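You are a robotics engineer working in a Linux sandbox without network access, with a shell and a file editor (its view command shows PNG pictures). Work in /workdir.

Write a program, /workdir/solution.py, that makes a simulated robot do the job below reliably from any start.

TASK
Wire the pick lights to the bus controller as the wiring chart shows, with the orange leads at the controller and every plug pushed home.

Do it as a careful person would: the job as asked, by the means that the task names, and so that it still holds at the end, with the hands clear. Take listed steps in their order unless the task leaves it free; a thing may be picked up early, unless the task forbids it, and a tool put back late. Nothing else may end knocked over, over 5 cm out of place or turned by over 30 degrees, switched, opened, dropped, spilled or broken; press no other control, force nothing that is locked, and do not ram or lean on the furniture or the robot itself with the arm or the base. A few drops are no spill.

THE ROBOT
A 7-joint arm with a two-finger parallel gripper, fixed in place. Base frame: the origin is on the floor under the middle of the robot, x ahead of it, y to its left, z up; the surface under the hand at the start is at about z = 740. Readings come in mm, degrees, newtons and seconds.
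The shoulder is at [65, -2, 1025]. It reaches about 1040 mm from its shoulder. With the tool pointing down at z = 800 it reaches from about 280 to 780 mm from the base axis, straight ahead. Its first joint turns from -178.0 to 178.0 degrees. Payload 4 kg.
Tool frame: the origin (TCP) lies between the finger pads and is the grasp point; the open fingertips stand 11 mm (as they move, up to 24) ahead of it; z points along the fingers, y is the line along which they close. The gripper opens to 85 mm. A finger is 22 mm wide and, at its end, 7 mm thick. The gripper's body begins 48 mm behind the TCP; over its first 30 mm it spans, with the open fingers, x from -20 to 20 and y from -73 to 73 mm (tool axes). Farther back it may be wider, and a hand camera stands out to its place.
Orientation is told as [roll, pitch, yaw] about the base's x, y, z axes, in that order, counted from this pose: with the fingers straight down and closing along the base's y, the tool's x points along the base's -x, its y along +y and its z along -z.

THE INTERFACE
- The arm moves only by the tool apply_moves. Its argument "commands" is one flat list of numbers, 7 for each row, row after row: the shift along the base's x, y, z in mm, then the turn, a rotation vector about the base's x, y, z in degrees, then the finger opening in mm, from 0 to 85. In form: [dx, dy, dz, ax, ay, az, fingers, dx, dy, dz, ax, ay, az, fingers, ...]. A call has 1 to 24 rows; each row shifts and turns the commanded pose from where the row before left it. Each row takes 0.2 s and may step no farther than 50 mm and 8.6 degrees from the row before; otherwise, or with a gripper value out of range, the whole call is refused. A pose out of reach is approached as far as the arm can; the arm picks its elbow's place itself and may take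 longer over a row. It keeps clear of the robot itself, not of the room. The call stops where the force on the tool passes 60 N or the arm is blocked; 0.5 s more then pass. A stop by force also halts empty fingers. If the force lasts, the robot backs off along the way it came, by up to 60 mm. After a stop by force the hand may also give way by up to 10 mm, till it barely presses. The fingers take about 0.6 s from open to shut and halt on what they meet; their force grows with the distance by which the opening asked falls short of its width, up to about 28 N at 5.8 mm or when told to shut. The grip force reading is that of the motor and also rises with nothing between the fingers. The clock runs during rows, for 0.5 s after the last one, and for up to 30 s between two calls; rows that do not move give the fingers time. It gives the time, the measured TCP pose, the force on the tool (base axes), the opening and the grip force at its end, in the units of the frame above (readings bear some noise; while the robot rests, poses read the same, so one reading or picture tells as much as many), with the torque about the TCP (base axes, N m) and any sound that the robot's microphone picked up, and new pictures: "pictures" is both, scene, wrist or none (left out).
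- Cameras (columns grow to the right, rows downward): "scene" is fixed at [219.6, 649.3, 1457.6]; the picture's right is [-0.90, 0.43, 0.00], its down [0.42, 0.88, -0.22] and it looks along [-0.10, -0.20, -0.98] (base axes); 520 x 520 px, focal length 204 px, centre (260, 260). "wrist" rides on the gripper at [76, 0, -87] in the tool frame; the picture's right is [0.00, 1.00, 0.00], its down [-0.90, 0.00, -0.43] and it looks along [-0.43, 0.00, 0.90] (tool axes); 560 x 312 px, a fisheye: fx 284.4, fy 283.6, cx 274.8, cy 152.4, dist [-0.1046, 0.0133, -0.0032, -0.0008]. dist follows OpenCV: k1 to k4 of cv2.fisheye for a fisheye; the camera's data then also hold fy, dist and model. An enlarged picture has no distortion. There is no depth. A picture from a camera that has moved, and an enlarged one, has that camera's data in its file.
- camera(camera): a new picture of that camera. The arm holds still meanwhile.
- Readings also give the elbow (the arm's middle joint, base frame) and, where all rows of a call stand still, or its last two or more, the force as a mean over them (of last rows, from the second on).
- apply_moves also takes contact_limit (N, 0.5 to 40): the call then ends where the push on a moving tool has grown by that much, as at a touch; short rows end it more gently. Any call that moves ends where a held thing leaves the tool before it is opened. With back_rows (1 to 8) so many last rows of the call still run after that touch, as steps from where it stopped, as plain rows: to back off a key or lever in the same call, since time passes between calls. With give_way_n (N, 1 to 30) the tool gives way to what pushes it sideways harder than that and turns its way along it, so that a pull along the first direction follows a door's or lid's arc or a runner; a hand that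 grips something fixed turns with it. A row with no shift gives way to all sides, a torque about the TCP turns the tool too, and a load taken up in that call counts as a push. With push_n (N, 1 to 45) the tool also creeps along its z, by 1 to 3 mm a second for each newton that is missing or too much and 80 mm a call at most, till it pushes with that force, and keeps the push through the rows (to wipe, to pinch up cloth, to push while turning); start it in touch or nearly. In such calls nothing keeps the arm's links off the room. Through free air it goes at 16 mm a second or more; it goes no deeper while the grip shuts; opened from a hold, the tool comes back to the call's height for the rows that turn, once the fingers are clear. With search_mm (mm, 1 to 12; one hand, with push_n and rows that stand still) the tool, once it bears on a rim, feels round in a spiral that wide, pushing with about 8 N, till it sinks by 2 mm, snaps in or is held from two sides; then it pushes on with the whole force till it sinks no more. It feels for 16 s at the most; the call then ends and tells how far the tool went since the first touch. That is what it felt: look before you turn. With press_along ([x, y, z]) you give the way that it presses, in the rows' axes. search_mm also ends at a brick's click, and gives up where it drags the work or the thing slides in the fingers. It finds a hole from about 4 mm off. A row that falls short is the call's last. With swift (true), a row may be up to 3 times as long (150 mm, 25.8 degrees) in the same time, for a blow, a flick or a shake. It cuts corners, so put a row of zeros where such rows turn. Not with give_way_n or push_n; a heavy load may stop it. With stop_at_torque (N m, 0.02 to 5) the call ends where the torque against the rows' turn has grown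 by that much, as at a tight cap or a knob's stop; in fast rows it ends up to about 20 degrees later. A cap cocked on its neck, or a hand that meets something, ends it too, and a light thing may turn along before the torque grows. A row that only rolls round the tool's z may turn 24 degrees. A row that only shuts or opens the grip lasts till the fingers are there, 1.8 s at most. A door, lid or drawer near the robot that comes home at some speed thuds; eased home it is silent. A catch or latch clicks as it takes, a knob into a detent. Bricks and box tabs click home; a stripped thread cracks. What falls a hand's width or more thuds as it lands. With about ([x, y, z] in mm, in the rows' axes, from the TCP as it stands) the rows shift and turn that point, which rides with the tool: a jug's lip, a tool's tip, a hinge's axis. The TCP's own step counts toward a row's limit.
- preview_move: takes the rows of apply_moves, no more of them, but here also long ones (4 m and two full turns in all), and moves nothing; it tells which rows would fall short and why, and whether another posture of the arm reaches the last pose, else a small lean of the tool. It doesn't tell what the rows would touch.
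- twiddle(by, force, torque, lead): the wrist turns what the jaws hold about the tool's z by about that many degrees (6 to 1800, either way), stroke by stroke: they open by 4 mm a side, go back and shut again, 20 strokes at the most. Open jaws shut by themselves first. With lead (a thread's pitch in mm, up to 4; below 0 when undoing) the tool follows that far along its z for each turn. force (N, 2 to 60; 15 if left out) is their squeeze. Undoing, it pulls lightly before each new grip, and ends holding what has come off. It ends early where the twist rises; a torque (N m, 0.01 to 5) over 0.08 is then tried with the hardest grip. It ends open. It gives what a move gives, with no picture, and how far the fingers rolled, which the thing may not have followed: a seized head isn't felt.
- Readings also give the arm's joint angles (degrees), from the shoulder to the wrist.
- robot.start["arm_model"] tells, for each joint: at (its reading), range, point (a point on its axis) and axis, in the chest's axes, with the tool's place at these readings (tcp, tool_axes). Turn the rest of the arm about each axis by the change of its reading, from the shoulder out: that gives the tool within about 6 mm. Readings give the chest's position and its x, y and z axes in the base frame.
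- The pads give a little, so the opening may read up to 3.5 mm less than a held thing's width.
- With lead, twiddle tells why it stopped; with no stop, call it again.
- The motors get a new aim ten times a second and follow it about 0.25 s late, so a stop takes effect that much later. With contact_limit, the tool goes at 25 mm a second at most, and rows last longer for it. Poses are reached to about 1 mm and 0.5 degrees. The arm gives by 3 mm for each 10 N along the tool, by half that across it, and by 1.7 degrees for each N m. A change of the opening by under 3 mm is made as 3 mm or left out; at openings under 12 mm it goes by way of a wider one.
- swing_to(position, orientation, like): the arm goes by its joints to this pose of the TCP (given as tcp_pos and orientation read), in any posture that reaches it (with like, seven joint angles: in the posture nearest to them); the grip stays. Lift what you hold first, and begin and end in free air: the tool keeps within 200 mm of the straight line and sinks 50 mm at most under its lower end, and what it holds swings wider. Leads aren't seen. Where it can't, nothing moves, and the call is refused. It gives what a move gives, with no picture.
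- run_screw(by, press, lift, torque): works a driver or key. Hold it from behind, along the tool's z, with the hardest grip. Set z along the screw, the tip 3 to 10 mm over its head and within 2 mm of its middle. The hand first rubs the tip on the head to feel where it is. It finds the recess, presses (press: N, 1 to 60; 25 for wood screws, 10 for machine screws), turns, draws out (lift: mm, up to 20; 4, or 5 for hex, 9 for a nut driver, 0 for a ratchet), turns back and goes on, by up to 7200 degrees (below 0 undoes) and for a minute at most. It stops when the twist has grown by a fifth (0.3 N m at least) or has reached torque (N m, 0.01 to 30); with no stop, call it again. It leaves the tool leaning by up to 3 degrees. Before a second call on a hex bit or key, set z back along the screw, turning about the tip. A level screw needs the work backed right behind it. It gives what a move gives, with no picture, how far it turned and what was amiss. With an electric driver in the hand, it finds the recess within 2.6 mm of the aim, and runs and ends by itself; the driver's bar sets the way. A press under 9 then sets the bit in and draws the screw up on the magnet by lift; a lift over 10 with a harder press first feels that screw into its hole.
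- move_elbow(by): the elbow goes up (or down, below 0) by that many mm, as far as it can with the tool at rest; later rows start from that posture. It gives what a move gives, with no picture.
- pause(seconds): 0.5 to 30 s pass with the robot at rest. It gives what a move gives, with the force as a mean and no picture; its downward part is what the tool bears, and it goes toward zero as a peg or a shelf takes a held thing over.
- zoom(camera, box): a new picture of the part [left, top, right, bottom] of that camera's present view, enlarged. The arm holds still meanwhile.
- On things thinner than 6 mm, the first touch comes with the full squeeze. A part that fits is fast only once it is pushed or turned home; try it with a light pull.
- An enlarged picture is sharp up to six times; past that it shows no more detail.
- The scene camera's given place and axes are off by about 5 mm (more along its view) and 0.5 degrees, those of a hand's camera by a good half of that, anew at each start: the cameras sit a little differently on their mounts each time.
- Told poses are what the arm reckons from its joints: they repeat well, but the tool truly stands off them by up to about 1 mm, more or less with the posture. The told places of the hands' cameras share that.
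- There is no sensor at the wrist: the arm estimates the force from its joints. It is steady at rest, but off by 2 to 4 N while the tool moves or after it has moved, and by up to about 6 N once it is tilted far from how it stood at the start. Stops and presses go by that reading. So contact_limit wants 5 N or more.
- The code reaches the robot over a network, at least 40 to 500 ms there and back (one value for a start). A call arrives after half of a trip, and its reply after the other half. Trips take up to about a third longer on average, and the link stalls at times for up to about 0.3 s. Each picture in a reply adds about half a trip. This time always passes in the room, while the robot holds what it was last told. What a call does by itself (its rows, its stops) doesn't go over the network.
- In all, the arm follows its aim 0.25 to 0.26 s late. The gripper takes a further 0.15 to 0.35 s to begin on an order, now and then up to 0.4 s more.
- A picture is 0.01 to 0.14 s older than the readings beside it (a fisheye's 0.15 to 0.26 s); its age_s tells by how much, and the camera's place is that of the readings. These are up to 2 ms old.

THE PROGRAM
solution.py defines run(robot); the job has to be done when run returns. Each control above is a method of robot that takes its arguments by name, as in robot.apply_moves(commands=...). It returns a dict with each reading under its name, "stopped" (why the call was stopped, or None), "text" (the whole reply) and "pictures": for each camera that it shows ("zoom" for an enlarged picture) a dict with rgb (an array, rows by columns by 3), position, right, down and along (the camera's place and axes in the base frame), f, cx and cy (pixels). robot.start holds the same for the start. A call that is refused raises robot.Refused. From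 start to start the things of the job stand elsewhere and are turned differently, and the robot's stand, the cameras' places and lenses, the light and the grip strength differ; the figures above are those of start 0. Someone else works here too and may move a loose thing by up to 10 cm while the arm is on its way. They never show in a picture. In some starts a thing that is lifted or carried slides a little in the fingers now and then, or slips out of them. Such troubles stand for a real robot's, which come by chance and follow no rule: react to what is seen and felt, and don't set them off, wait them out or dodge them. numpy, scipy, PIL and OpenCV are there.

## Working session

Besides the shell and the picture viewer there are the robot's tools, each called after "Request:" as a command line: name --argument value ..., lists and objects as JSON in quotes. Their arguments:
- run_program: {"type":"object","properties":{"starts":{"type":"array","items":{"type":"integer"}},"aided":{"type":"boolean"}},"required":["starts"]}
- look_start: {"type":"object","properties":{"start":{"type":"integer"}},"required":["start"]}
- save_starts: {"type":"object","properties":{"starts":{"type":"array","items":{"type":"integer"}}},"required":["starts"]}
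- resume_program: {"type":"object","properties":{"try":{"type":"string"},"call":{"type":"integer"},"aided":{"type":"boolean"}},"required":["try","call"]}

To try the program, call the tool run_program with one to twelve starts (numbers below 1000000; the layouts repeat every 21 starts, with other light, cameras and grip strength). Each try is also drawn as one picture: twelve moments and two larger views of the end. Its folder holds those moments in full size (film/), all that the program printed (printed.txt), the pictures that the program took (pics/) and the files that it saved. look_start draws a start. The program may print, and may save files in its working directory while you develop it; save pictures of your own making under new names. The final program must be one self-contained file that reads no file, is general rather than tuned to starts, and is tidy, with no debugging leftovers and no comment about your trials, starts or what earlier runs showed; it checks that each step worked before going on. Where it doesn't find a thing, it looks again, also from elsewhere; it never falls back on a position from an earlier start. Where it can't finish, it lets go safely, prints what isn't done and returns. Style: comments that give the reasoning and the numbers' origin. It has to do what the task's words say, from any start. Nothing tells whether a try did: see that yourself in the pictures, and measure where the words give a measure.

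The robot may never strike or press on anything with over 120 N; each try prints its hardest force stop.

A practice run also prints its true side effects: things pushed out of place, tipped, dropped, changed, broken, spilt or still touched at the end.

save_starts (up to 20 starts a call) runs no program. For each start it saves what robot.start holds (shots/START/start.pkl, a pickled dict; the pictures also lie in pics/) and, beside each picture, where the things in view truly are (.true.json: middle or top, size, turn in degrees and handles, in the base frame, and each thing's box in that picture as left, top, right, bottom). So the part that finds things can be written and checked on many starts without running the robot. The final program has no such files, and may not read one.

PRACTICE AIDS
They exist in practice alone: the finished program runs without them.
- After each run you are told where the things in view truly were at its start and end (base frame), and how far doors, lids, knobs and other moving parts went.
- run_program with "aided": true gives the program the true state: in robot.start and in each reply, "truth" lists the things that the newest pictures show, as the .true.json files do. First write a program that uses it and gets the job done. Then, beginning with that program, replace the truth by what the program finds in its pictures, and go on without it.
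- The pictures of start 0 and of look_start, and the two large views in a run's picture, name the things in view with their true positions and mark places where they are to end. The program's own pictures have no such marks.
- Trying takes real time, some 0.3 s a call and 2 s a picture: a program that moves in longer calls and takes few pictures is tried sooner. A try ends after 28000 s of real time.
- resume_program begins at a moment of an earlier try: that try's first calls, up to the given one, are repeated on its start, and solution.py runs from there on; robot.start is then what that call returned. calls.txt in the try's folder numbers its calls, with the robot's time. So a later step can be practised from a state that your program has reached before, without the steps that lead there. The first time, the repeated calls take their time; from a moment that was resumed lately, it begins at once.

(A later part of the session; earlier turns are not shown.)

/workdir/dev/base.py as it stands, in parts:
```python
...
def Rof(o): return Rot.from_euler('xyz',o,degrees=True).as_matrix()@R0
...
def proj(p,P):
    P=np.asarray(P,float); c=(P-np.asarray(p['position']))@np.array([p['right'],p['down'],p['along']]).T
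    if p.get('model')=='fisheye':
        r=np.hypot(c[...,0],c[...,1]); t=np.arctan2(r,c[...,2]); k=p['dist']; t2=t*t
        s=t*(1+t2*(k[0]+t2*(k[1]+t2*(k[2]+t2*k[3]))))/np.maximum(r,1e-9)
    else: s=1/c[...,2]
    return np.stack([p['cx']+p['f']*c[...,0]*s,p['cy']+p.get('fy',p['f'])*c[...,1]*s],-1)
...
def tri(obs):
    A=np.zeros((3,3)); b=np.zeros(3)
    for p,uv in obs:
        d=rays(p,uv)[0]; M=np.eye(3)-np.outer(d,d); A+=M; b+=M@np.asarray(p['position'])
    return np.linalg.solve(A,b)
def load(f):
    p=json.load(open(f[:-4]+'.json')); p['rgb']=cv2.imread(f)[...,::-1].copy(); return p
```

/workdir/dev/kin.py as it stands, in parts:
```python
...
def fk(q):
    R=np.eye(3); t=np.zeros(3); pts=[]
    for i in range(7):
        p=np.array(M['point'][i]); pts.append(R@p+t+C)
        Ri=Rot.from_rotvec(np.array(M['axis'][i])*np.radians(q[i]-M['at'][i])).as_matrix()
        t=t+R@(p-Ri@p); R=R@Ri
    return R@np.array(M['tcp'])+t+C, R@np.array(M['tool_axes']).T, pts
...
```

Request:
resume_program --try "runs/008_start0" --call 7

```text
start 0: the program ran to its end; ended at 93 s after 30 calls; force stops 0; side effects: none; picture: runs/009_start0/film.png
truly, at the start (base frame, mm): orange lead middle [22.0, 713.0, 744.0]; orange plug middle [128.0, 762.0, 748.0], turned -82.0 degrees; orange plug middle [138.0, 697.0, 748.0], turned -82.0 degrees; teal lead middle [198.0, 507.0, 744.0]; teal plug middle [281.0, 592.0, 748.0], turned -63.0 degrees; teal plug middle [311.0, 533.0, 748.0], turned -63.0 degrees; teal lead middle [425.0, 142.0, 744.0]; teal plug middle [488.0, 241.0, 748.0], turned -49.0 degrees; teal plug middle [531.0, 191.0, 748.0], turned -49.0 degrees; teal lead middle [354.0, 234.0, 744.0]; teal plug middle [414.0, 334.0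, 748.0], turned -47.0 degrees; teal plug middle [459.0, 286.0, 748.0], turned -47.0 degrees; teal lead middle [213.0, 328.0, 744.0]; teal plug middle [298.0, 408.0, 748.0], turned -63.0 degrees; teal plug middle [328.0, 349.0, 748.0], turned -63.0 degrees; orange lead middle [79.0, 513.0, 744.0]
truly, at the end (base frame, mm): orange lead middle [22.0, 713.0, 744.0]; orange plug middle [128.0, 762.0, 748.0], turned -82.0 degrees; orange plug middle [138.0, 697.0, 748.0], turned -82.0 degrees; teal lead middle [198.0, 507.0, 744.0]; teal plug middle [281.0, 592.0, 748.0], turned -63.0 degrees; teal plug middle [311.0, 533.0, 748.0], turned -63.0 degrees; teal lead middle [425.0, 142.0, 744.0]; teal plug middle [488.0, 241.0, 748.0], turned -49.0 degrees; teal plug middle [531.0, 191.0, 748.0], turned -49.0 degrees; teal lead middle [354.0, 234.0, 744.0]; teal plug middle [414.0, 334.0, 748.0], turned -47.0 degrees; teal plug middle [459.0, 286.0, 748.0], turned -47.0 degrees; teal lead middle [213.0, 328.0, 744.0]; teal plug middle [298.0, 408.0, 748.0], turned -63.0 degrees; teal plug middle [328.0, 349.0, 748.0], turned -63.0 degrees; orange lead middle [79.0, 513.0, 744.0]
moved
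[100, 25, 60, 100, 130, -50, 30] [ 307.  496. 1017.] refused it found no way there; nothing moved
[100, 25, 60, 100, 130, -50, 31] swing 25.0 [ 307.  496. 1017.] [99.0, 24.1, 57.7, 100.2, 131.5, -48.7, 29.7]
[100, 25, 60, 100, 130, -50, 60] swing 27.5 [ 307.  496. 1017.] [98.5, 24.1, 57.2, 99.7, 132.2, -49.0, 58.0]
[100, 25, 60, 100, 130, -50, 30] [ 307.  496. 1017.] refused it found no way there; nothing moved
[100, 25, 60, 100, 130, -40, 30] swing 30.4 [ 356.  509. 1034.] [99.6, 24.9, 59.3, 99.8, 130.8, -39.9, 29.1]
[100, 25, 60, 100, 130, -50, 30] [ 307.  496. 1017.] refused it found no way there; nothing moved
[100, 25, 60, 100, 130, -60, 30] swing 32.8 [ 256.  480. 1007.] [98.3, 23.8, 56.6, 100.2, 131.7, -58.2, 28.7]
[100, 25, 60, 100, 130, -50, 0] swing 35.4 [ 307.  496. 1017.] [98.9, 24.4, 58.1, 99.7, 131.4, -49.5, -1.0]
[100, 25, 60, 100, 130, -50, -30] swing 38.0 [ 307.  496. 1017.] [99.2, 24.6, 58.9, 100.0, 130.5, -49.7, -30.1]
[90, 20, 45, 105, 140, -45, 10] swing 41.1 [297. 456. 987.] [90.6, 20.2, 45.9, 105.0, 139.4, -45.3, 10.5]
[300, 400, 880] 45 t 42.5 err 1.5 0.3 [96, 27, 44, 119, 145, -25, 17] None
[300, 400, 880] 80 t 44.4 err 1.6 0.3 [68, 24, 20, 117, 140, -28, 62] None
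[300, 400, 880] 10 t 51.3 err 0.9 0.2 [108, 96, 130, 111, 95, -109, 12] None
[165, 700, 880] 45 t 53.8 err 1.3 0.8 [108, 92, 132, 59, 68, -104, -11] None
[165, 700, 880] 80 t 55.6 err 1.0 0.6 [108, 89, 120, 68, 66, -102, 33] None
[165, 700, 880] 10 t 58.3 err 0.8 0.4 [105, 87, 128, 39, 78, -105, -56] None
[342, 540, 880] 45 t 60.7 err 0.7 0.3 [96, 97, 131, 90, 69, -114, 27] None
[540, 330, 880] 45 t 63.0 err 0.9 0.3 [73, 79, 106, 97, 84, -97, 68] None
[530, 190, 880] 10 t 64.8 err 0.6 0.5 [71, 80, 112, 112, 92, -94, 52] None
[530, 190, 880] 85 t 67.7 err 1.0 0.6 [54, 64, 89, 99, 100, -98, 129] None
[380, 270, 880] 60 t 69.5 err 1.4 0.2 [88, 65, 105, 127, 99, -91, 102] None
[380, 270, 880] 0 t 72.0 err 0.8 0.3 [100, 79, 115, 122, 104, -87, 27] None
[342, 540, 880] 45 t 74.3 err 1.2 0.4 [105, 80, 106, 91, 90, -89, 33] None
[530, 190, 880] 85 t 77.1 err 1.2 0.6 [54, 64, 89, 99, 100, -98, 129] None
[165, 700, 880] 45 t 82.9 err 1.9 0.7 [109, 61, 56, 59, 139, -62, -19] None
[300, 400, 1100] 45 t 86.3 err 0.9 0.4 [94, 28, 61, 72, 156, -93, 7] None
[300, 400, 1100] 45 t 89.5 err 0.9 34.2 [93, 11, 38, 88, 176, -68, -10] None
[300, 400, 1100] 45 t 91.1 err 1.1 0.3 [76, 31, 36, 60, 162, -104, 0] None
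[300, 400, 880] 45 t 93.3 err 1.0 0.4 [108, 36, 65, 119, 124, -36, 36] None
```

```bash
cd /workdir; python3 - <<'E'
import sys; sys.path.insert(0,'dev')
from base import *
np.set_printoptions(precision=1,suppress=True)
d='runs/003_start0/pics/'
a=load(d+'003_zoom.png'); b=load(d+'005_zoom.png'); w1=load(d+'001_wrist.png'); sc=load(d+'002_scene.png'); w4=load(d+'004_wrist.png'); w6=load(d+'006_wrist.png')
y=np.radians(45.1); n=np.array([np.cos(y),np.sin(y),0]); l=np.array([-n[1],n[0],0]); up=np.array([0,0,1.])
O=(np.array([393.3,525.8,779.3])+np.array([354.2,562.9,779.3]))/2-50*l
def rect(p,o,u,v,us,vs):
    U,V=np.meshgrid(us,vs); uv=proj(p,o+U[...,None]*u+V[...,None]*v).astype(np.float32)
    return cv2.remap(p['rgb'],uv[...,0],uv[...,1],cv2.INTER_LINEAR)
im=rect(a,O,-l,up,np.arange(-330,270,.5),np.arange(100,-50,-.5))
for z in range(-40,100,20): cv2.putText(im,str(z),(0,(100-z)*2+4),0,.4,(255,0,0)); cv2.line(im,(25,(100-z)*2),(60,(100-z)*2),(255,0,0))
cv2.imwrite('v/a.png',im[...,::-1])
Mx=np.array([n,l,up])
for k,o in dict(ybtn=[(a,(317,287)),(w1,(311,217))],gbtn=[(a,(209,288)),(w1,(234,219))],arrow6=[(a,(249,352)),(w1,(262,283)),(w4,(261,278)),(w6,(257,292))],arrow5=[(a,(249,367)),(w1,(262,296)),(w4,(261,291)),(w6,(257,306))]).items():
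    P=tri(o); print(k,Mx@(P-O),[proj(p,P)-uv for p,uv in o])
for k,o in dict(tl=[(a,(127,545)),(sc,(0,0))],ylab=[(a,(291,515)),(sc,(117,449))],rlab=[(a,(338,515)),(sc,(150,465))],blab=[(a,(198,515)),(sc,(48,418))],dash6=[(a,(403,351)),(sc,(231,373))],dash1=[(a,(397,426)),(sc,(218,408))],br=[(a,(102,338)),(sc,(106,315))],bl=[(a,(436,337)),(sc,(244,370))]).items():
    P=tri(o); print(k,Mx@(P-O),[proj(p,P)-uv for p,uv in o])
E
```

```text
ybtn [ 31.2 101.2  61.2] [array([ 0.1, -0.2]), array([-0. ,  0.1])]
gbtn [34.8 -3.1 58.9] [array([ 0. , -0.1]), array([0., 0.])]
arrow6 [161.4  29.   73.3] [array([0.8, 1.3]), array([-0.3, -0.5]), array([-0.5,  0.1]), array([ 0.3, -0.7])]
arrow5 [171.4  28.6  92.7] [array([0.8, 3.3]), array([-0.6, -1.3]), array([-0.4, -0.7]), array([ 0.5, -0.6])]
tl [-182.   -32.9  416.3] [array([-324.4,  750.6]), array([125.5, 150.5])]
ylab [266.1  83.8 273.3] [array([ 0.7, -0.3]), array([-0.7,  0. ])]
rlab [266.8 148.1 273.8] [array([-0.6,  0.1]), array([0.5, 0. ])]
blab [264.7 -48.5 273.9] [array([-0.2,  0.1]), array([0.2, 0.1])]
dash6 [155.4 219.6  74.7] [array([-1.4,  0.3]), array([ 0.6, -0. ])]
dash1 [204.6 220.2 159.9] [array([-1.2,  0.3]), array([ 0.7, -0. ])]
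br [ 137.1 -163.6   67.4] [array([-9.5,  4.1]), array([4.4, 1.8])]
bl [138.3 252.3  64.8] [array([-3.6,  0.9]), array([ 1.5, -0.2])]
```

View /workdir/v/a.png

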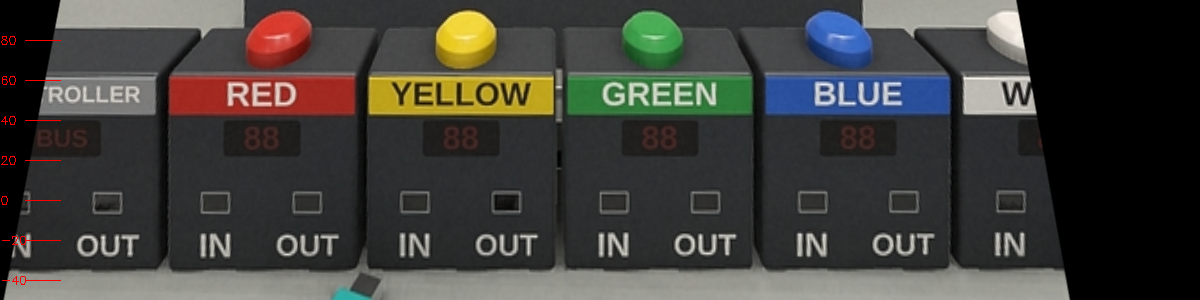

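```bash
cd /workdir; cat > dev/kin2.py <<'E'
from kin import *
def swivel(pts):
    S,E,W=pts[1],pts[3],pts[5]; a=(W-S)/np.linalg.norm(W-S); u=np.array([0,0,1.])-a*a[2]; u/=np.linalg.norm(u); l=np.cross(u,a)
    return np.degrees(np.arctan2((E-S)@l,(E-S)@u))
def iks(p,R,sw):
    az=np.degrees(np.arctan2(p[1],p[0]-65))
    def f(q):
        a,b,pts=fk(q); return np.r_[a-p,5*Rot.from_matrix(b@R.T).as_rotvec(degrees=True),swivel(pts)-sw]
    r=least_squares(f,[az+35,55,60,85,120,-55,30]); return r.x,np.abs(r.fun).max()
if __name__=='__main__':
  print(swivel(fk([90,20,45,105,140,-45,10])[2]),swivel(fk([108,96,130,111,95,-109,12])[2]))
  for p,y,pi in [((165,720,797),45,-20),((165,720,768),80,-20),((165,720,768),10,-20),((342,550,797),45,-20),((530,190,768),85,-20),((530,190,768),120,-20),((300,400,768),27,-20),((300,400,768),-10,-20),((300,400,768),-45,-20),((380,270,768),0,-20),((250,300,768),0,-20),((250,300,768),90,-20),((300,400,1100),45,0),((300,400,1100),45,10),((270,440,1130),45,-53),((300,400,900),45,-30),((165,700,900),45,0)]:
    print(p,y,pi,end=': ')
    for sw in (35,50,65):
        q,e=iks(np.array(p),Rof([0,pi,y]),sw); print(q,round(e,1),int(fk(q)[2][3][2]),end=' | ')
    print()
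E
cd dev; python3 kin2.py
```

```text
16.476061208734677 124.15375440238125
(165, 720, 797) 45 -20: [103.  65.  40.  58. 151. -51. -27.] 0.0 1202 | [108.  69.  56.  58. 134. -56. -19.] 0.0 1172 | [111.  74.  70.  58. 119. -63. -14.] 0.0 1134 | 
(165, 720, 768) 80 -20: [100.  64.  40.  66. 129. -45.  28.] 0.0 1203 | [105.  69.  56.  66. 113. -53.  34.] 0.0 1169 | [109.  75.  70.  66. 100. -62.  37.] 0.0 1127 | 
(165, 720, 768) 10 -20: [ 99.  75.  38.  36. 162. -70. -73.] 0.0 1133 | [102.  77.  53.  36. 147. -73. -68.] 0.0 1114 | [105.  80.  68.  36. 132. -76. -64.] 0.0 1090 | 
(342, 550, 797) 45 -20: [ 93.  53.  46.  92. 127. -36.  20.] 0.0 1272 | [ 99.  60.  62.  92. 112. -46.  29.] 0.0 1227 | [103.  69.  75.  92. 101. -58.  33.] 0.0 1172 | 
(530, 190, 768) 85 -20: [ 39.  53.  47. 103. 108. -59. 131.] 0.0 1273 | [ 46.  61.  62. 103. 100. -72. 134.] 0.0 1225 | [ 51.  70.  75. 104.  92. -85. 135.] 0.0 1164 | 
(530, 190, 768) 120 -20: [ 35.  57.  44.  89. 121. -70. 150.] 0.0 1249 | [ 42.  64.  59.  89. 111. -81. 156.] 0.0 1206 | [ 46.  72.  73.  90. 102. -93. 159.] 0.0 1151 | 
(300, 400, 768) 27 -20: [101.  49.  50. 121. 104. -23.  31.] 0.0 1297 | [109.  58.  65. 121.  96. -37.  35.] 0.0 1244 | [113.  68.  78. 121.  92. -52.  36.] 0.0 1178 | 
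(300, 400, 768) -10 -20: [103.  52.  48. 109. 148. -31. -51.] 0.0 1282 | [110.  60.  63. 109. 127. -40. -34.] 0.0 1232 | [114.  69.  76. 109. 115. -52. -25.] 0.0 1169 | 
(300, 400, 768) -45 -20: [ 97.  55.  45.  96. 157. -49. -94.] 0.0 1261 | [104.  62.  60.  96. 141. -56. -80.] 0.0 1215 | [109.  71.  74.  96. 128. -65. -70.] 0.0 1158 | 
(380, 270, 768) 0 -20: [ 87.  48.  52. 127. 101. -21.  25.] 0.0 1305 | [ 95.  57.  67. 128.  95. -35.  29.] 0.0 1250 | [ 99.  67.  79. 128.  92. -50.  30.] 0.0 1183 | 
(250, 300, 768) 0 -20: [111.  47.  53. 133. 111. -18.  -4.] 0.0 1310 | [119.  56.  68. 134. 102. -32.   5.] 0.0 1255 | [123.  66.  80. 134.  98. -47.   8.] 0.0 1187 | 
(250, 300, 768) 90 -20: [ 83.  46.  54. 141.  81. -51. 142.] 0.0 1315 | [ 91.  55.  69. 141.  83. -65. 139.] 0.0 1260 | [ 95.  66.  81. 141.  85. -80. 137.] 0.0 1191 | 
(300, 400, 1100) 45 0: [ 95.  29.  64.  72. 154. -94.   9.] 0.0 1389 | [ 100.   36.   81.   72.  144. -100.   17.] 0.0 1361 | [ 101.   43.   94.   72.  135. -106.   25.] 0.0 1326 | 
(300, 400, 1100) 45 10: [  83.   35.   54.   60.  153. -107.    7.] 0.0 1367 | [  89.   40.   72.   60.  144. -112.   15.] 0.0 1342 | [  91.   46.   87.   60.  135. -117.   22.] 0.0 1311 | 
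(270, 440, 1130) 45 -53: [170.  23. 115. 118. 162. -20.  -4.] 0.0 1408 | [161.  33. 118. 118. 132. -29.  23.] 0.0 1373 | [154.  43. 122. 118. 117. -41.  36.] 0.0 1329 | 
(300, 400, 900) 45 -30: [116.  33.  72. 127. 106. -26.  53.] 0.0 1373 | [120.  44.  85. 127.  99. -41.  58.] 0.0 1323 | [121.  55.  96. 127.  95. -56.  60.] 0.0 1262 | 
(165, 700, 900) 45 0: [  85.   71.   40.   12.  142. -100.  -32.] 0.0 1159 | [  86.   71.   55.   12.  128. -101.  -31.] 0.0 1153 | [  87.   72.   69.   13.  114. -103.  -30.] 0.0 1146 | 
```

```bash
cd /workdir; mkdir -p src; cat > src/10_head.py <<'E'
"""Wire the pick lights to the bus controller as the wiring chart shows."""
import itertools

import cv2
import numpy as np
from scipy import ndimage
from scipy.optimize import least_squares, linear_sum_assignment
from scipy.spatial.transform import Rotation

UP = np.array([0.0, 0.0, 1.0])
BENCH_Z = 740.0                  # given with the task; the socket fit may correct it

# The modules, in mm, measured in close-up pictures of the hardware.
MODULES = ("controller", "red", "yellow", "green", "blue", "white")   # left to right
MODULE_PITCH = 100.0
SOCKET_OFFSET = 23.0             # IN lies so far left of a module's middle, OUT right
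SOCKET_HEIGHT = 36.0             # above the bench
LABEL_HEIGHT = 89.0              # middle of the coloured name strip

# Hue ranges in degrees after white balance, each centred on the paint's own hue.
HUES = {"red": (-12, 12), "orange": (15, 42), "yellow": (43, 62),
        "green": (112, 150), "teal": (162, 197), "blue": (207, 235)}


class Trouble(Exception):
    """A step failed in a way that further tries will not mend."""


def unit(v):
    return v / np.linalg.norm(v)


def heading(yaw):
    """The level unit vector at this angle (degrees) from the base's x."""
    return np.array([np.cos(np.radians(yaw)), np.sin(np.radians(yaw)), 0.0])


def bearing(v):
    return float(np.degrees(np.arctan2(v[1], v[0])))


def wrap(angle):
    return (angle + 180.0) % 360.0 - 180.0


def turned(rotvec):
    return Rotation.from_rotvec(rotvec, degrees=True).as_matrix()


def turn_between(a, b):
    """The rotation vector (degrees, base axes) that takes axes a to axes b."""
    return Rotation.from_matrix(b @ a.T).as_rotvec(degrees=True)


FINGERS_DOWN = np.diag([-1.0, 1.0, -1.0])


def axes_of(orientation):
    """The tool's axes (as columns) for a reading of roll, pitch and yaw."""
    return Rotation.from_euler("xyz", orientation, degrees=True).as_matrix() @ FINGERS_DOWN


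def facing(yaw, lean=0.0):
    """Tool axes with the camera looking toward yaw and the fingers leaning that way."""
    return axes_of([0.0, -lean, yaw])

E
cat > src/20_view.py <<'E'

# ---------------------------------------------------------------- pictures

class View:
    """A picture with its camera's geometry. fault is the camera's offset on its mount
    (shift in mm, turn in degrees, both in the camera's axes)."""

    def __init__(self, picture, fault=np.zeros(6), gain=None):
        self.picture = picture
        told = np.array([picture["right"], picture["down"], picture["along"]], float).T
        u, _, vt = np.linalg.svd(told)
        told = u @ vt
        self.axes = told @ turned(fault[3:])
        self.origin = np.asarray(picture["position"], float) + told @ fault[:3]
        self.focal = np.array([picture["f"], picture.get("fy", picture["f"])], float)
        self.centre = np.array([picture["cx"], picture["cy"]], float)
        self.dist = picture["dist"] if picture.get("model") == "fisheye" else None
        self.gain = gain
        self._rgb = self._hsv = None

    def _bend(self, angle):
        k, a2 = self.dist, angle * angle
        return angle * (1 + a2 * (k[0] + a2 * (k[1] + a2 * (k[2] + a2 * k[3]))))

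    def pixels(self, points):
        c = (np.asarray(points, float) - self.origin) @ self.axes
        if self.dist is None:
            scale = 1 / np.maximum(c[..., 2], 1e-3)
        else:
            r = np.maximum(np.hypot(c[..., 0], c[..., 1]), 1e-9)
            scale = self._bend(np.minimum(np.arctan2(r, c[..., 2]), 1.4)) / r
        return self.centre + self.focal * c[..., :2] * scale[..., None]

    def rays(self, pixels):
        xy = (np.asarray(pixels, float) - self.centre) / self.focal
        depth = np.ones(xy.shape[:-1])
        if self.dist is not None:
            r = np.maximum(np.hypot(xy[..., 0], xy[..., 1]), 1e-9)
            grid = np.linspace(0, 1.4, 300)
            angle = np.interp(r, self._bend(grid), grid)
            xy, depth = xy * (np.sin(angle) / r)[..., None], np.cos(angle)
        d = np.concatenate([xy, depth[..., None]], -1) @ self.axes.T
        return d / np.linalg.norm(d, axis=-1, keepdims=True)

    def on_plane(self, pixels, point, normal=UP):
        d = self.rays(pixels)
        return self.origin + d * (((point - self.origin) @ normal) / (d @ normal))[..., None]

    def sample(self, image, points, border=0.0):
        """The image's values at a two-dimensional array of points in space."""
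        uv = self.pixels(points).astype(np.float32)
        return cv2.remap(image, uv[..., 0], uv[..., 1], cv2.INTER_LINEAR, borderValue=border)

    def shows(self, points, margin=0.0):
        uv, size = self.pixels(points), self.picture["rgb"].shape[1::-1]
        return np.all((uv >= margin) & (uv <= np.array(size) - 1 - margin), axis=-1)

    @property
    def rgb(self):
        """Colours from 0 to 1, with the camera's colour cast taken out."""
        if self._rgb is None:
            raw = np.asarray(self.picture["rgb"], np.float32) / 255
            self._rgb = raw / (colour_cast(raw) if self.gain is None else self.gain)
        return self._rgb

    def mask(self, colour, least_saturation=0.35):
        if self._hsv is None:
            self._hsv = cv2.cvtColor(cv2.GaussianBlur(self.rgb, (0, 0), 0.6), cv2.COLOR_RGB2HSV)
        low, high = HUES[colour]
        hue, saturation, value = np.moveaxis(self._hsv, -1, 0)
        return ((hue - low) % 360 < high - low) & (saturation > least_saturation) & (value > 0.14)


def colour_cast(raw):
    """The tint of the bright, nearly grey pixels: mostly the grey bench."""
    px = raw[::3, ::3].reshape(-1, 3)
    top = px.max(1)
    grey = px[(top > 0.35) & (top < 0.98) & (top - px.min(1) < 0.28 * top)]
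    if len(grey) < 200:
        return np.ones(3, np.float32)
    return np.median(grey / grey.mean(1, keepdims=True), 0).astype(np.float32)


def plane_grid(origin, across, down, xs, ys):
    return origin + np.asarray(xs)[None, :, None] * across + np.asarray(ys)[:, None, None] * down

E
cat > src/30_arm.py <<'E'

# ---------------------------------------------------------------- the arm

class Chain:
    """The arm's kinematics, from the model that comes with the start readings."""

    def __init__(self, start):
        model = start["arm_model"]
        chest, axes = np.array(start["chest position"]), np.array(start["chest axes"])
        self.at = np.array(model["at"], float)
        self.limits = np.array(model["range"], float)
        self.points = chest + np.array(model["point"]) @ axes
        self.axes = np.array(model["axis"]) @ axes
        self.tcp = chest + np.array(model["tcp"]) @ axes
        self.tool = (np.array(model["tool_axes"]) @ axes).T
        self.shoulder, elbow, wrist = self.points[[1, 3, 5]]
        self.span = np.linalg.norm(elbow - self.shoulder) + np.linalg.norm(wrist - elbow)
        self.hand_length = np.linalg.norm(self.tcp - wrist)

    def forward(self, joints):
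        """The TCP, the tool's axes, and each joint's point and axis."""
        steps = turned(self.axes * (np.asarray(joints) - self.at)[:, None])
        rot, shift, points, axes = np.eye(3), np.zeros(3), [], []
        for step, point, axis in zip(steps, self.points, self.axes):
            points.append(rot @ point + shift)
            axes.append(rot @ axis)
            shift = shift + rot @ (point - step @ point)
            rot = rot @ step
        return rot @ self.tcp + shift, rot @ self.tool, np.array(points), np.array(axes)

    def track(self, joints, position, tool, steps=12):
        """The joints after a straight move made, as the robot does, with least joint motion."""
        joints = np.array(joints, float)
        for left in range(steps, 0, -1):
            tcp, now, points, axes = self.forward(joints)
            jacobian = np.vstack([np.cross(axes, tcp - points).T / 300, axes.T])
            wish = np.r_[(position - tcp) / 300, np.radians(turn_between(now, tool))] / left
            damped = jacobian @ jacobian.T + 1e-3 * np.eye(6)
            joints += np.degrees(jacobian.T @ np.linalg.solve(damped, wish))
        return joints

    def swivel(self, joints):
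        """How far (degrees) the elbow is swung to the left of its highest place, and the
        radius of its circle as far as that bears on its height."""
        shoulder, elbow, wrist = self.forward(joints)[2][[1, 3, 5]]
        line = unit(wrist - shoulder)
        top = unit(UP - line * line[2])
        up, left = (elbow - shoulder) @ top, (elbow - shoulder) @ np.cross(top, line)
        return np.degrees(np.arctan2(left, up)), np.hypot(left, up) * top[2]

    def slack(self, position, tool):
        """How many mm the arm could still stretch at this pose."""
        wrist = position - self.hand_length * tool[:, 2]
        return self.span - np.linalg.norm(wrist - self.shoulder)


class Arm:
    """Moves the tool to poses in the base frame and takes the hand camera's pictures."""

    SWIVEL = 47.0    # with the elbow about here, all work poses are clear of joint limits

    def __init__(self, robot):
        self.robot = robot
        self.chain = Chain(robot.start)
        self.opening = 85.0
        self.fault = np.zeros(6)
        self.gain = None
        self.note(robot.start)
        self.lens = robot.start["pictures"]["wrist"]
        view = View(self.lens)
        self.mount = self.tool.T @ (view.origin - self.position), self.tool.T @ view.axes

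    def note(self, reply):
        self.reply = reply
        self.position = np.array(reply["tcp_pos"], float)
        self.tool = axes_of(reply["orientation"])
        self.force = np.array(reply["force"], float)
        self.width = reply["gripper_width"]
        self.joints = np.array(reply["joint angles"], float)
        return reply

    def rows(self, rows, **options):
        """Runs rows of shift, turn and opening; a stop ends them."""
        for first in range(0, len(rows), 24):
            flat = [float(x) for row in rows[first:first + 24] for x in row]
            if self.note(self.robot.apply_moves(commands=flat, **options))["stopped"]:
                break
        return self.reply

    def row(self, shift=(0, 0, 0), turn=(0, 0, 0)):
        return [*shift, *turn, self.opening]

    def path(self, *poses, step=45.0, **options):
        """Straight moves through the poses, each a position or a (position, axes) pair."""
        rows, position, tool = [], self.position, self.tool
        for pose in poses:
            goal, axes = pose if isinstance(pose, tuple) else (pose, tool)
            shift, turn = goal - position, turn_between(tool, axes)
            count = int(max(np.linalg.norm(shift) / step, np.linalg.norm(turn) / 8)) + 1
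            rows += [self.row(shift / count, turn / count)] * count
            position, tool = goal, axes
        return self.rows(rows + [self.row()], **options)

    def travel(self, position, tool, step=45.0):
        """A long straight move. The elbow drifts on the way, so it is first set such that
        it is swung out by about the wanted angle on average."""
        now, radius = self.chain.swivel(self.joints)
        then, _ = self.chain.swivel(self.chain.track(self.joints, position, tool))
        if now > 0 and not (30 < then < 68 and now > 25):
            goal = np.clip(self.SWIVEL - (then - now) / 2, 30, 75)
            rise = radius * (np.cos(np.radians(goal)) - np.cos(np.radians(now)))
            if abs(rise) > 10:
                try:
                    self.note(self.robot.move_elbow(by=float(rise)))
                except self.robot.Refused:
                    pass        # the robot then picks the elbow's place itself
        return self.path((position, tool), step=step)

    def grip(self, opening):
        self.opening = float(opening)
        return self.rows([self.row()])

    def flip_wrist(self):
        """As the arm starts, joint 7 is at its end stop just where the camera faces the
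        modules. With the wrist flipped it is in mid range there. The flip goes by way of a
        straight wrist, high and close to the base."""
        azimuth = bearing(self.position - self.chain.shoulder)
        for joints in ([azimuth, 0, 0, 115, 0, 10, self.joints[6]],
                       [azimuth, 0, 0, 115, 125, -8, 0],
                       [azimuth + 35, 25, 65, 105, 130, -50, 20]):
            for nudge in range(8):      # the robot's planner may refuse one pose and take the next
                like = np.array(joints, float) + nudge * np.array([0, 0, 0, -0.5, 0, 0, 0.7])
                tcp, tool, _, _ = self.chain.forward(like)
                angles = Rotation.from_matrix(tool @ FINGERS_DOWN).as_euler("xyz", degrees=True)
                try:
                    self.note(self.robot.swing_to(position=tcp.tolist(), like=like.tolist(),
                                                  orientation=angles.tolist()))
                    break
                except self.robot.Refused:
                    continue

    def camera_pose(self, eye, tool):
        """The tool pose that puts the camera at eye."""
        return eye - tool @ self.mount[0], tool

    def look(self):
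        return View(self.robot.camera(camera="wrist")["pictures"]["wrist"], self.fault, self.gain)

    def zoom(self, points):
        """An enlarged picture that takes in these points."""
        axes = self.tool @ self.mount[1]
        lens = dict(self.lens, position=self.position + self.tool @ self.mount[0],
                    right=axes[:, 0], down=axes[:, 1], along=axes[:, 2])
        uv = View(lens, self.fault).pixels(np.reshape(points, (-1, 3)))
        size = np.array(self.lens["rgb"].shape[1::-1])
        middle = np.clip((uv.min(0) + uv.max(0)) / 2, 12, size - 12)
        half = np.maximum(np.ptp(uv, axis=0) / 2, 12)
        box = np.r_[np.maximum(middle - half, 0), np.minimum(middle + half, size)]
        reply = self.robot.zoom(camera="wrist", box=[int(round(x)) for x in box])
        return View(reply["pictures"]["zoom"], self.fault, self.gain)

E
cat > src/40_rail.py <<'E'

# ---------------------------------------------------------------- the row of modules

class Rail:
    """The modules' front face. The origin is midway along the row of sockets; ahead points
    into the face and left along the row. Sockets count from the left: 2 m is module m's IN
    and 2 m + 1 its OUT."""

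    def __init__(self, origin, yaw):
        self.origin, self.yaw = np.array(origin, float), float(yaw)
        self.ahead, self.left = heading(yaw), heading(yaw + 90)
        self.bench = self.origin[2] - SOCKET_HEIGHT

    def point(self, ahead, left, height):
        """A point so far beyond the face, along the row, and above the bench."""
        return self.origin + ahead * self.ahead + left * self.left + (height - SOCKET_HEIGHT) * UP

    def place(self, point):
        """The inverse of point."""
        d = np.asarray(point) - self.origin
        return np.stack([d @ self.ahead, d @ self.left, d @ UP + SOCKET_HEIGHT], -1)

    def socket(self, index):
        return self.point(0, socket_left(index), SOCKET_HEIGHT)

    def box(self, aheads, lefts, heights):
        return np.array([self.point(*p) for p in itertools.product(aheads, lefts, heights)])


def module_left(module):
    return (2.5 - module) * MODULE_PITCH


def socket_left(index):
    return module_left(index // 2) + (-SOCKET_OFFSET if index % 2 else SOCKET_OFFSET)


def socket_name(index):
    return f"{MODULES[index // 2]} {'OUT' if index % 2 else 'IN'}"


def rail_from_labels(view):
    """A rough place of the rail from the red, yellow, green and blue strips, and how many of
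    the four agree with it. Other things have these colours too, but not in a row at this pitch."""
    level = (BENCH_Z + LABEL_HEIGHT) * UP
    blobs = []
    for module in range(1, 5):
        count, labels = cv2.connectedComponents(view.mask(MODULES[module], 0.42).astype(np.uint8))
        for label in range(1, count):
            uv = np.argwhere(labels == label)[:, ::-1]
            if len(uv) < 20 or view.rays(uv)[:, 2].max() > -0.15:
                continue
            spots = view.on_plane(uv, level)[:, :2]
            long_way = np.linalg.eigh(np.cov(spots.T))[1]
            low, high = (spots @ long_way).min(0), (spots @ long_way).max(0)
            middle = long_way @ (low + high) / 2
            if 12 < high[1] - low[1] < 130 and np.linalg.norm(middle) < 1200:
                blobs.append((module, middle, high[1] - low[1]))
    best, best_score = None, 0.0
    for (m1, p1, _), (m2, p2, _) in itertools.combinations(blobs, 2):
        if m1 == m2 or abs(np.linalg.norm(p1 - p2) - MODULE_PITCH * (m2 - m1)) > 50:
            continue
        left = unit(p1 - p2)
        middle = (p1 + p2 - left * (module_left(m1) + module_left(m2))) / 2
        chosen = {}
        for module, spot, length in blobs:
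            miss = np.linalg.norm(spot - middle - left * module_left(module))
            worth = 1 + min(length, 94) / 94 - miss / 100       # a whole strip beats a button
            if miss < 50 and worth > chosen.get(module, (0,))[0]:
                chosen[module] = (worth, spot)
        score = sum(worth for worth, _ in chosen.values())
        if score > best_score and len(chosen) > 1 and left[1] * middle[0] > left[0] * middle[1]:
            best, best_score = chosen, score
    if best is None:
        return None, 0
    left, middle = np.polyfit([module_left(m) for m in best], [s for _, s in best.values()], 1)
    return Rail([*middle, BENCH_Z + SOCKET_HEIGHT], bearing(left) - 90), len(best)


def find_rail(arm, first_view):
    """Finds the modules to within a few mm, looking round if they are not in view."""
    rail, _ = rail_from_labels(first_view)
    azimuth = bearing(arm.position)
    turns = [0, -35, 35, -70, 70, -105]
    for _ in range(10):
        aimed = rail
        if aimed is None and not turns:
            break
        if aimed is None:
            yaw = azimuth + turns.pop(0)
            arm.travel(450 * heading(yaw) + 1080 * UP, facing(yaw, 15))
        else:
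            arm.travel(*arm.camera_pose(aimed.point(-230, 0, 330), facing(aimed.yaw, 25)))
        rail, agreeing = rail_from_labels(arm.look())
        if agreeing == 4 and aimed is not None and abs(wrap(rail.yaw - aimed.yaw)) < 8 \
                and np.linalg.norm(rail.origin - aimed.origin) < 50:
            return rail
    raise Trouble("the modules were not found")

E
cat > dev/run_gather.py <<'E'

def run(robot):
    arm = Arm(robot)
    first = View(arm.lens)
    arm.gain = colour_cast(np.asarray(arm.lens["rgb"], np.float32) / 255)
    log = []
    def say(tag):
        print(tag, arm.reply['time'], np.round(arm.joints).astype(int).tolist(), round(arm.chain.swivel(arm.joints)[0]), arm.reply['stopped'])
    def keep(tag, v): log.append((tag, v.picture, arm.position, arm.tool, arm.joints)); say(tag)
    arm.flip_wrist(); say('flip')
    rail = find_rail(arm, first); say('rail'); print(rail.origin, rail.yaw)
    arm.travel(*arm.camera_pose(rail.point(-200, 0, 370), facing(rail.yaw, 52)))
    keep('chart', arm.zoom(rail.box([145], [-215, 215], [100]).tolist() + rail.box([285], [-215, 215], [345]).tolist()))
    for left, turn, lean, back, high, mods in ((200, 0, 20, 170, 150, (0,)), (100, 30, 20, 170, 150, (0,)), (100, -30, 20, 170, 150, (2,)), (0, 0, 0, 130, 200, (2,)), (0, 0, 40, 200, 110, (3,)), (-100, 30, 20, 170, 150, (3,)), (-100, -30, 20, 170, 150, (5,)), (-200, 0, 20, 170, 150, (5,))):
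        target = rail.point(0, module_left(mods[0]), SOCKET_HEIGHT)
        eye = target - back * heading(rail.yaw + turn) + (high - SOCKET_HEIGHT) * UP
        arm.travel(*arm.camera_pose(eye, facing(rail.yaw + turn, lean)))
        keep('sock%d' % mods[0], arm.zoom(rail.box([0], module_left(mods[0]) + np.array([-50, 50]), [10, 60])))
    arm.travel(*arm.camera_pose(rail.point(-230, 0, 420), facing(rail.yaw, 0)))
    keep('top', arm.look())
    for left in (330, 0, -330):
        keep('survey', arm.zoom(rail.box([-400, 0], [left - 190, left + 190], [0])))
    import pickle; pickle.dump((log, rail.origin, rail.yaw, arm.gain), open('log.pkl', 'wb'))
E
cat > dev/build.sh <<'E'
#!/bin/bash
# usage: build.sh [tail files...]; lib.py = all modules, solution.py = modules + tail
cd /workdir; cat src/[0-9]*.py > dev/lib.py; cat dev/lib.py "$@" > solution.py; python3 -m py_compile solution.py
E
chmod +x dev/build.sh; dev/build.sh dev/run_gather.py; cd dev; python3 - <<'E'
from lib import *
import pickle
for i in range(20):
    s=pickle.load(open(f'../shots/{i}/start.pkl','rb'))
    r,k=rail_from_labels(View(s['pictures']['wrist']))
    print(i,k,None if r is None else (np.round(r.origin),round(r.yaw)))
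s=pickle.load(open(f'../shots/0/start.pkl','rb')); c=Chain(s)
q=c.track([90,20,45,105,140,-45,10],np.array([300,400,880.]),facing(45,20)); print(np.round(q)); q=c.track(q,np.array([300,400,880.]),facing(80,20)); print(np.round(q), c.span,c.hand_length)
print(c.swivel([90,25,65,105,130,-50,20]),c.forward([90,25,65,105,130,-50,20])[:2])
E
```

```text
0 4 (array([389., 563., 776.]), 48)
1 4 (array([471., 530., 776.]), 44)
2 3 (array([543., 492., 776.]), 52)
3 2 (array([460., 473., 776.]), 43)
4 3 (array([549., 488., 776.]), 57)
5 4 (array([528., 490., 776.]), 49)
6 4 (array([546., 500., 776.]), 39)
7 4 (array([542., 494., 776.]), 41)
8 4 (array([494., 523., 776.]), 49)
9 4 (array([397., 533., 776.]), 44)
10 4 (array([528., 421., 776.]), 47)
11 4 (array([710., -19., 776.]), 2)
12 4 (array([491., 513., 776.]), 49)
13 4 (array([659., 114., 776.]), 1)
14 2 (array([521., 503., 776.]), 53)
15 3 (array([472., 486., 776.]), 56)
16 4 (array([522., 487., 776.]), 49)
17 4 (array([673., 264., 776.]), 46)
18 4 (array([493., 519., 776.]), 50)
19 4 (array([409., 527., 776.]), 45)
[ 95.  27.  44. 118. 145. -25.  17.]
[ 68.  24.  20. 117. 141. -28.  62.] 735.0895866694382 309.50008077544663
(np.float64(27.370601549495845), np.float64(234.83166068059163)) (array([402.73541881, 393.72011003, 996.19147348]), array([[-0.88523513, -0.42037171,  0.19911578],
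       [-0.31831966,  0.85962733,  0.39964256],
       [-0.33916393,  0.2903951 , -0.89478421]]))
```

Request:
run_program --starts '[0,8,11,17]'

```text
start 0: the program ran to its end; ended at 55 s after 40 calls; force stops 0; side effects: none; picture: runs/010_start0/film.png
truly, at the start (base frame, mm): orange lead middle [22.0, 713.0, 744.0]; orange plug middle [128.0, 762.0, 748.0], turned -82.0 degrees; orange plug middle [138.0, 697.0, 748.0], turned -82.0 degrees; teal lead middle [198.0, 507.0, 744.0]; teal plug middle [281.0, 592.0, 748.0], turned -63.0 degrees; teal plug middle [311.0, 533.0, 748.0], turned -63.0 degrees; teal lead middle [425.0, 142.0, 744.0]; teal plug middle [488.0, 241.0, 748.0], turned -49.0 degrees; teal plug middle [531.0, 191.0, 748.0], turned -49.0 degrees; teal lead middle [354.0, 234.0, 744.0]; teal plug middle [414.0, 334.0, 748.0], turned -47.0 degrees; teal plug middle [459.0, 286.0, 748.0], turned -47.0 degrees; teal lead middle [213.0, 328.0, 744.0]; teal plug middle [298.0, 408.0, 748.0], turned -63.0 degrees; teal plug middle [328.0, 349.0, 748.0], turned -63.0 degrees; orange lead middle [79.0, 513.0, 744.0]
truly, at the end (base frame, mm): orange lead middle [22.0, 713.0, 744.0]; orange plug middle [128.0, 762.0, 748.0], turned -82.0 degrees; orange plug middle [138.0, 697.0, 748.0], turned -82.0 degrees; teal lead middle [198.0, 507.0, 744.0]; teal plug middle [281.0, 592.0, 748.0], turned -63.0 degrees; teal plug middle [311.0, 533.0, 748.0], turned -63.0 degrees; teal lead middle [425.0, 142.0, 744.0]; teal plug middle [488.0, 241.0, 748.0], turned -49.0 degrees; teal plug middle [531.0, 191.0, 748.0], turned -49.0 degrees; teal lead middle [354.0, 234.0, 744.0]; teal plug middle [414.0, 334.0, 748.0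], turned -47.0 degrees; teal plug middle [459.0, 286.0, 748.0], turned -47.0 degrees; teal lead middle [213.0, 328.0, 744.0]; teal plug middle [298.0, 408.0, 748.0], turned -63.0 degrees; teal plug middle [328.0, 349.0, 748.0], turned -63.0 degrees; orange lead middle [79.0, 513.0, 744.0]
flip 11.5 [64, 0, -6, 115, 127, -8, -2] 0 None
rail 17.1 [84, 14, 23, 100, 176, -40, -17] 6 None
[380.16489861 541.75537636 776.        ] 44.96260118692396
chart 19.9 [84, 14, 23, 100, 176, -40, -17] 6 None
sock0 22.7 [84, 14, 23, 100, 176, -40, -17] 6 None
sock0 27.0 [93, 48, 24, 80, 152, -37, 16] 18 None
sock2 32.3 [109, 59, 63, 85, 136, -52, -28] 51 None
sock2 35.0 [88, 54, 48, 70, 140, -72, 5] 38 None
sock3 40.8 [109, 60, 74, 128, 60, -45, 84] 57 None
sock3 43.4 [88, 56, 71, 104, 100, -64, 88] 53 None
sock5 46.7 [87, 64, 81, 104, 103, -59, 31] 65 None
sock5 49.1 [73, 52, 67, 106, 103, -54, 73] 48 None
top 52.3 [104, 42, 86, 73, 137, -100, 16] 58 None
survey 52.3 [104, 42, 86, 73, 137, -100, 16] 58 None
survey 52.3 [104, 42, 86, 73, 137, -100, 16] 58 None
survey 52.3 [104, 42, 86, 73, 137, -100, 16] 58 None

start 8: the program ran to its end; ended at 53 s after 32 calls; force stops 0; side effects: none; picture: runs/010_start8/film.png
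truly, at the start (base frame, mm): orange lead middle [97.0, 758.0, 744.0]; orange plug middle [182.0, 838.0, 748.0], turned -63.0 degrees; orange plug middle [212.0, 779.0, 748.0], turned -63.0 degrees; teal lead middle [315.0, 430.0, 744.0]; teal plug middle [371.0, 532.0, 748.0], turned -46.0 degrees; teal plug middle [418.0, 485.0, 748.0], turned -46.0 degrees; teal lead middle [556.0, 78.0, 744.0]; teal plug middle [563.0, 194.0, 748.0], turned -20.0 degrees; teal plug middle [625.0, 172.0, 748.0], turned -20.0 degrees; teal lead middle [523.0, 206.0, 744.0]; teal plug middle [544.0, 316.0, 748.0], turned -21.0 degrees; teal plug middle [606.0, 292.0, 748.0], turned -21.0 degrees; teal lead middle [417.0, 297.0, 744.0]; teal plug middle [463.0, 404.0, 748.0], turned -40.0 degrees; teal plug middle [514.0, 362.0, 748.0], turned -40.0 degrees; orange lead middle [229.0, 502.0, 744.0]
truly, at the end (base frame, mm): orange lead middle [97.0, 758.0, 744.0]; orange plug middle [182.0, 838.0, 748.0], turned -63.0 degrees; orange plug middle [212.0, 779.0, 748.0], turned -63.0 degrees; teal lead middle [315.0, 430.0, 744.0]; teal plug middle [371.0, 532.0, 748.0], turned -46.0 degrees; teal plug middle [418.0, 485.0, 748.0], turned -46.0 degrees; teal lead middle [556.0, 78.0, 744.0]; teal plug middle [563.0, 194.0, 748.0], turned -20.0 degrees; teal plug middle [625.0, 172.0, 748.0], turned -20.0 degrees; teal lead middle [523.0, 206.0, 744.0]; teal plug middle [544.0, 316.0, 748.0], turned -21.0 degrees; teal plug middle [606.0, 292.0, 748.0], turned -21.0 degrees; teal lead middle [417.0, 297.0, 744.0]; teal plug middle [463.0, 404.0, 748.0], turned -40.0 degrees; teal plug middle [514.0, 362.0, 748.0], turned -40.0 degrees; orange lead middle [229.0, 502.0, 744.0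]
flip 16.8 [63, 24, 63, 105, 132, -49, 19] 26 None
rail 21.0 [101, 40, 87, 96, 122, -64, 44] 52 None
[484.06791665 509.23128904 776.        ] 44.988395476672736
chart 24.1 [108, 61, 123, 109, 85, -80, 58] 90 None
sock0 28.0 [108, 94, 118, 77, 76, -97, 10] 116 None
sock0 31.0 [102, 91, 113, 82, 69, -100, 50] 109 None
sock2 36.6 [101, 66, 75, 84, 120, -59, -9] 63 None
sock2 38.8 [80, 62, 64, 64, 127, -81, 19] 54 None
sock3 41.5 [89, 57, 67, 121, 61, -48, 96] 50 None
sock3 43.7 [71, 57, 65, 92, 103, -66, 90] 50 None
sock5 46.5 [71, 65, 77, 90, 105, -61, 33] 64 None
sock5 48.5 [59, 60, 69, 90, 102, -64, 73] 55 None
top 51.3 [88, 46, 86, 67, 132, -103, 28] 63 None
survey 51.3 [88, 46, 86, 67, 132, -103, 28] 63 None
survey 51.3 [88, 46, 86, 67, 132, -103, 28] 63 None
survey 51.3 [88, 46, 86, 67, 132, -103, 28] 63 None

start 11: the program ran to its end; ended at 48 s after 29 calls; force stops 0; side effects: none; picture: runs/010_start11/film.png
truly, at the start (base frame, mm): orange lead middle [571.0, 288.0, 744.0]; orange plug middle [640.0, 383.0, 748.0], turned -53.0 degrees; orange plug middle [680.0, 330.0, 748.0], turned -53.0 degrees; teal lead middle [554.0, 60.0, 744.0]; teal plug middle [668.0, 84.0, 748.0], turned -95.0 degrees; teal plug middle [663.0, 18.0, 748.0], turned -95.0 degrees; teal lead middle [400.0, -317.0, 743.0]; teal plug middle [514.0, -292.0, 748.0], turned -94.0 degrees; teal plug middle [509.0, -358.0, 748.0], turned -94.0 degrees; teal lead middle [406.0, -142.0, 744.0]; teal plug middle [521.0, -166.0, 748.0], turned -118.0 degrees; teal plug middle [490.0, -224.0, 748.0], turned -118.0 degrees; teal lead middle [535.0, -77.0, 744.0]; teal plug middle [650.0, -96.0, 748.0], turned -116.0 degrees; teal plug middle [621.0, -155.0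, 748.0], turned -116.0 degrees; orange lead middle [495.0, 139.0, 744.0]
truly, at the end (base frame, mm): orange lead middle [571.0, 288.0, 744.0]; orange plug middle [640.0, 383.0, 748.0], turned -53.0 degrees; orange plug middle [680.0, 330.0, 748.0], turned -53.0 degrees; teal lead middle [554.0, 60.0, 744.0]; teal plug middle [668.0, 84.0, 748.0], turned -95.0 degrees; teal plug middle [663.0, 18.0, 748.0], turned -95.0 degrees; teal lead middle [400.0, -317.0, 743.0]; teal plug middle [514.0, -292.0, 748.0], turned -94.0 degrees; teal plug middle [509.0, -358.0, 748.0], turned -94.0 degrees; teal lead middle [406.0, -142.0, 744.0]; teal plug middle [521.0, -166.0, 748.0], turned -118.0 degrees; teal plug middle [490.0, -224.0, 748.0], turned -118.0 degrees; teal lead middle [535.0, -77.0, 744.0]; teal plug middle [650.0, -96.0, 748.0], turned -116.0 degrees; teal plug middle [621.0, -155.0, 748.0], turned -116.0 degrees; orange lead middle [495.0, 139.0, 744.0]
flip 15.6 [7, 24, 64, 105, 131, -49, 19] 26 None
rail 20.0 [50, 37, 88, 100, 123, -65, 53] 48 None
[698.12294393 -34.29798532 776.        ] -0.326544072057672
chart 22.2 [67, 23, 99, 114, 103, -40, 72] 34 None
sock0 25.4 [62, 62, 73, 92, 110, -56, 26] 59 None
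sock0 27.5 [48, 53, 59, 94, 109, -53, 66] 44 None
sock2 30.4 [51, 63, 76, 96, 113, -55, 9] 62 None
sock2 32.8 [30, 60, 66, 72, 126, -79, 32] 54 None
sock3 35.6 [30, 55, 67, 124, 63, -57, 108] 49 None
sock3 37.9 [16, 58, 66, 92, 102, -71, 100] 52 None
sock5 40.9 [15, 65, 77, 89, 102, -63, 43] 64 None
sock5 43.0 [2, 62, 69, 85, 100, -69, 80] 57 None
top 46.0 [36, 46, 91, 72, 133, -103, 41] 64 None
survey 46.0 [36, 46, 91, 72, 133, -103, 41] 64 None
survey 46.0 [36, 46, 91, 72, 133, -103, 41] 64 None
survey 46.0 [36, 46, 91, 72, 133, -103, 41] 64 None

start 17: the program ran to its end; ended at 48 s after 31 calls; force stops 0; side effects: none; picture: runs/010_start17/film.png
truly, at the start (base frame, mm): orange lead middle [251.0, 406.0, 745.0]; orange plug middle [310.0, 513.0, 748.0], turned -43.0 degrees; orange plug middle [341.0, 467.0, 749.0], turned -35.0 degrees; teal lead middle [314.0, 158.0, 743.0]; teal plug middle [377.0, 256.0, 748.0], turned -49.0 degrees; teal plug middle [420.0, 206.0, 748.0], turned -49.0 degrees; teal lead middle [616.0, -95.0, 744.0]; teal plug middle [678.0, 5.0, 748.0], turned -48.0 degrees; teal plug middle [722.0, -44.0, 748.0], turned -48.0 degrees; teal lead middle [708.0, 2.0, 746.0]; teal plug middle [775.0, 96.0, 748.0], turned -50.0 degrees; teal plug middle [817.0, 45.0, 748.0], turned -50.0 degrees; teal lead middle [457.0, 81.0, 744.0]; teal plug middle [554.0, 145.0, 748.0], turned -73.0 degrees; teal plug middle [573.0, 82.0, 748.0], turned -73.0 degrees; orange lead middle [326.0, 359.0, 746.0]
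truly, at the end (base frame, mm): orange lead middle [251.0, 406.0, 745.0]; orange plug middle [310.0, 513.0, 748.0], turned -43.0 degrees; orange plug middle [341.0, 467.0, 749.0], turned -35.0 degrees; teal lead middle [314.0, 158.0, 743.0]; teal plug middle [377.0, 256.0, 748.0], turned -49.0 degrees; teal plug middle [420.0, 206.0, 748.0], turned -49.0 degrees; teal lead middle [616.0, -95.0, 744.0]; teal plug middle [678.0, 5.0, 748.0], turned -48.0 degrees; teal plug middle [722.0, -44.0, 748.0], turned -48.0 degrees; teal lead middle [708.0, 2.0, 746.0]; teal plug middle [775.0, 96.0, 748.0], turned -50.0 degrees; teal plug middle [817.0, 45.0, 748.0], turned -50.0 degrees; teal lead middle [457.0, 81.0, 744.0]; teal plug middle [554.0, 145.0, 748.0], turned -73.0 degrees; teal plug middle [573.0, 82.0, 748.0], turned -73.0 degrees; orange lead middle [326.0, 359.0, 746.0]
flip 17.0 [41, 24, 63, 105, 131, -49, 19] 26 None
rail 21.4 [55, 35, 73, 92, 122, -71, 74] 41 None
[660.67482057 265.15740243 776.        ] 45.16938563795492
chart 24.6 [63, 30, 87, 104, 95, -71, 93] 40 None
sock0 27.6 [90, 60, 78, 108, 98, -61, 62] 61 None
sock0 29.5 [75, 57, 71, 102, 100, -70, 98] 54 None
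sock2 32.2 [74, 64, 81, 101, 101, -62, 41] 66 None
sock2 34.2 [57, 65, 75, 72, 118, -85, 55] 64 None
sock3 36.4 [42, 59, 65, 110, 73, -72, 117] 51 None
sock3 38.5 [34, 66, 68, 72, 101, -84, 108] 58 None
sock5 42.6 [30, 65, 62, 67, 110, -63, 48] 54 None
sock5 44.5 [15, 67, 55, 52, 110, -74, 76] 49 None
top 47.1 [51, 42, 75, 65, 140, -99, 56] 52 None
survey 47.1 [51, 42, 75, 65, 140, -99, 56] 52 None
survey 47.1 [51, 42, 75, 65, 140, -99, 56] 52 None
survey 47.1 [51, 42, 75, 65, 140, -99, 56] 52 None
```

```bash
cd /workdir; ls runs; cat runs/*_start11/printed.txt
```

```text
002_start1
003_start0
004_start0
005_start0
006_start0
007_start0
008_start0
009_start0
010_start0
010_start11
010_start17
010_start8
flip 15.6 [7, 24, 64, 105, 131, -49, 19] 26 None
rail 20.0 [50, 37, 88, 100, 123, -65, 53] 48 None
[698.12294393 -34.29798532 776.        ] -0.326544072057672
chart 22.2 [67, 23, 99, 114, 103, -40, 72] 34 None
sock0 25.4 [62, 62, 73, 92, 110, -56, 26] 59 None
sock0 27.5 [48, 53, 59, 94, 109, -53, 66] 44 None
sock2 30.4 [51, 63, 76, 96, 113, -55, 9] 62 None
sock2 32.8 [30, 60, 66, 72, 126, -79, 32] 54 None
sock3 35.6 [30, 55, 67, 124, 63, -57, 108] 49 None
sock3 37.9 [16, 58, 66, 92, 102, -71, 100] 52 None
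sock5 40.9 [15, 65, 77, 89, 102, -63, 43] 64 None
sock5 43.0 [2, 62, 69, 85, 100, -69, 80] 57 None
top 46.0 [36, 46, 91, 72, 133, -103, 41] 64 None
survey 46.0 [36, 46, 91, 72, 133, -103, 41] 64 None
survey 46.0 [36, 46, 91, 72, 133, -103, 41] 64 None
survey 46.0 [36, 46, 91, 72, 133, -103, 41] 64 None
```

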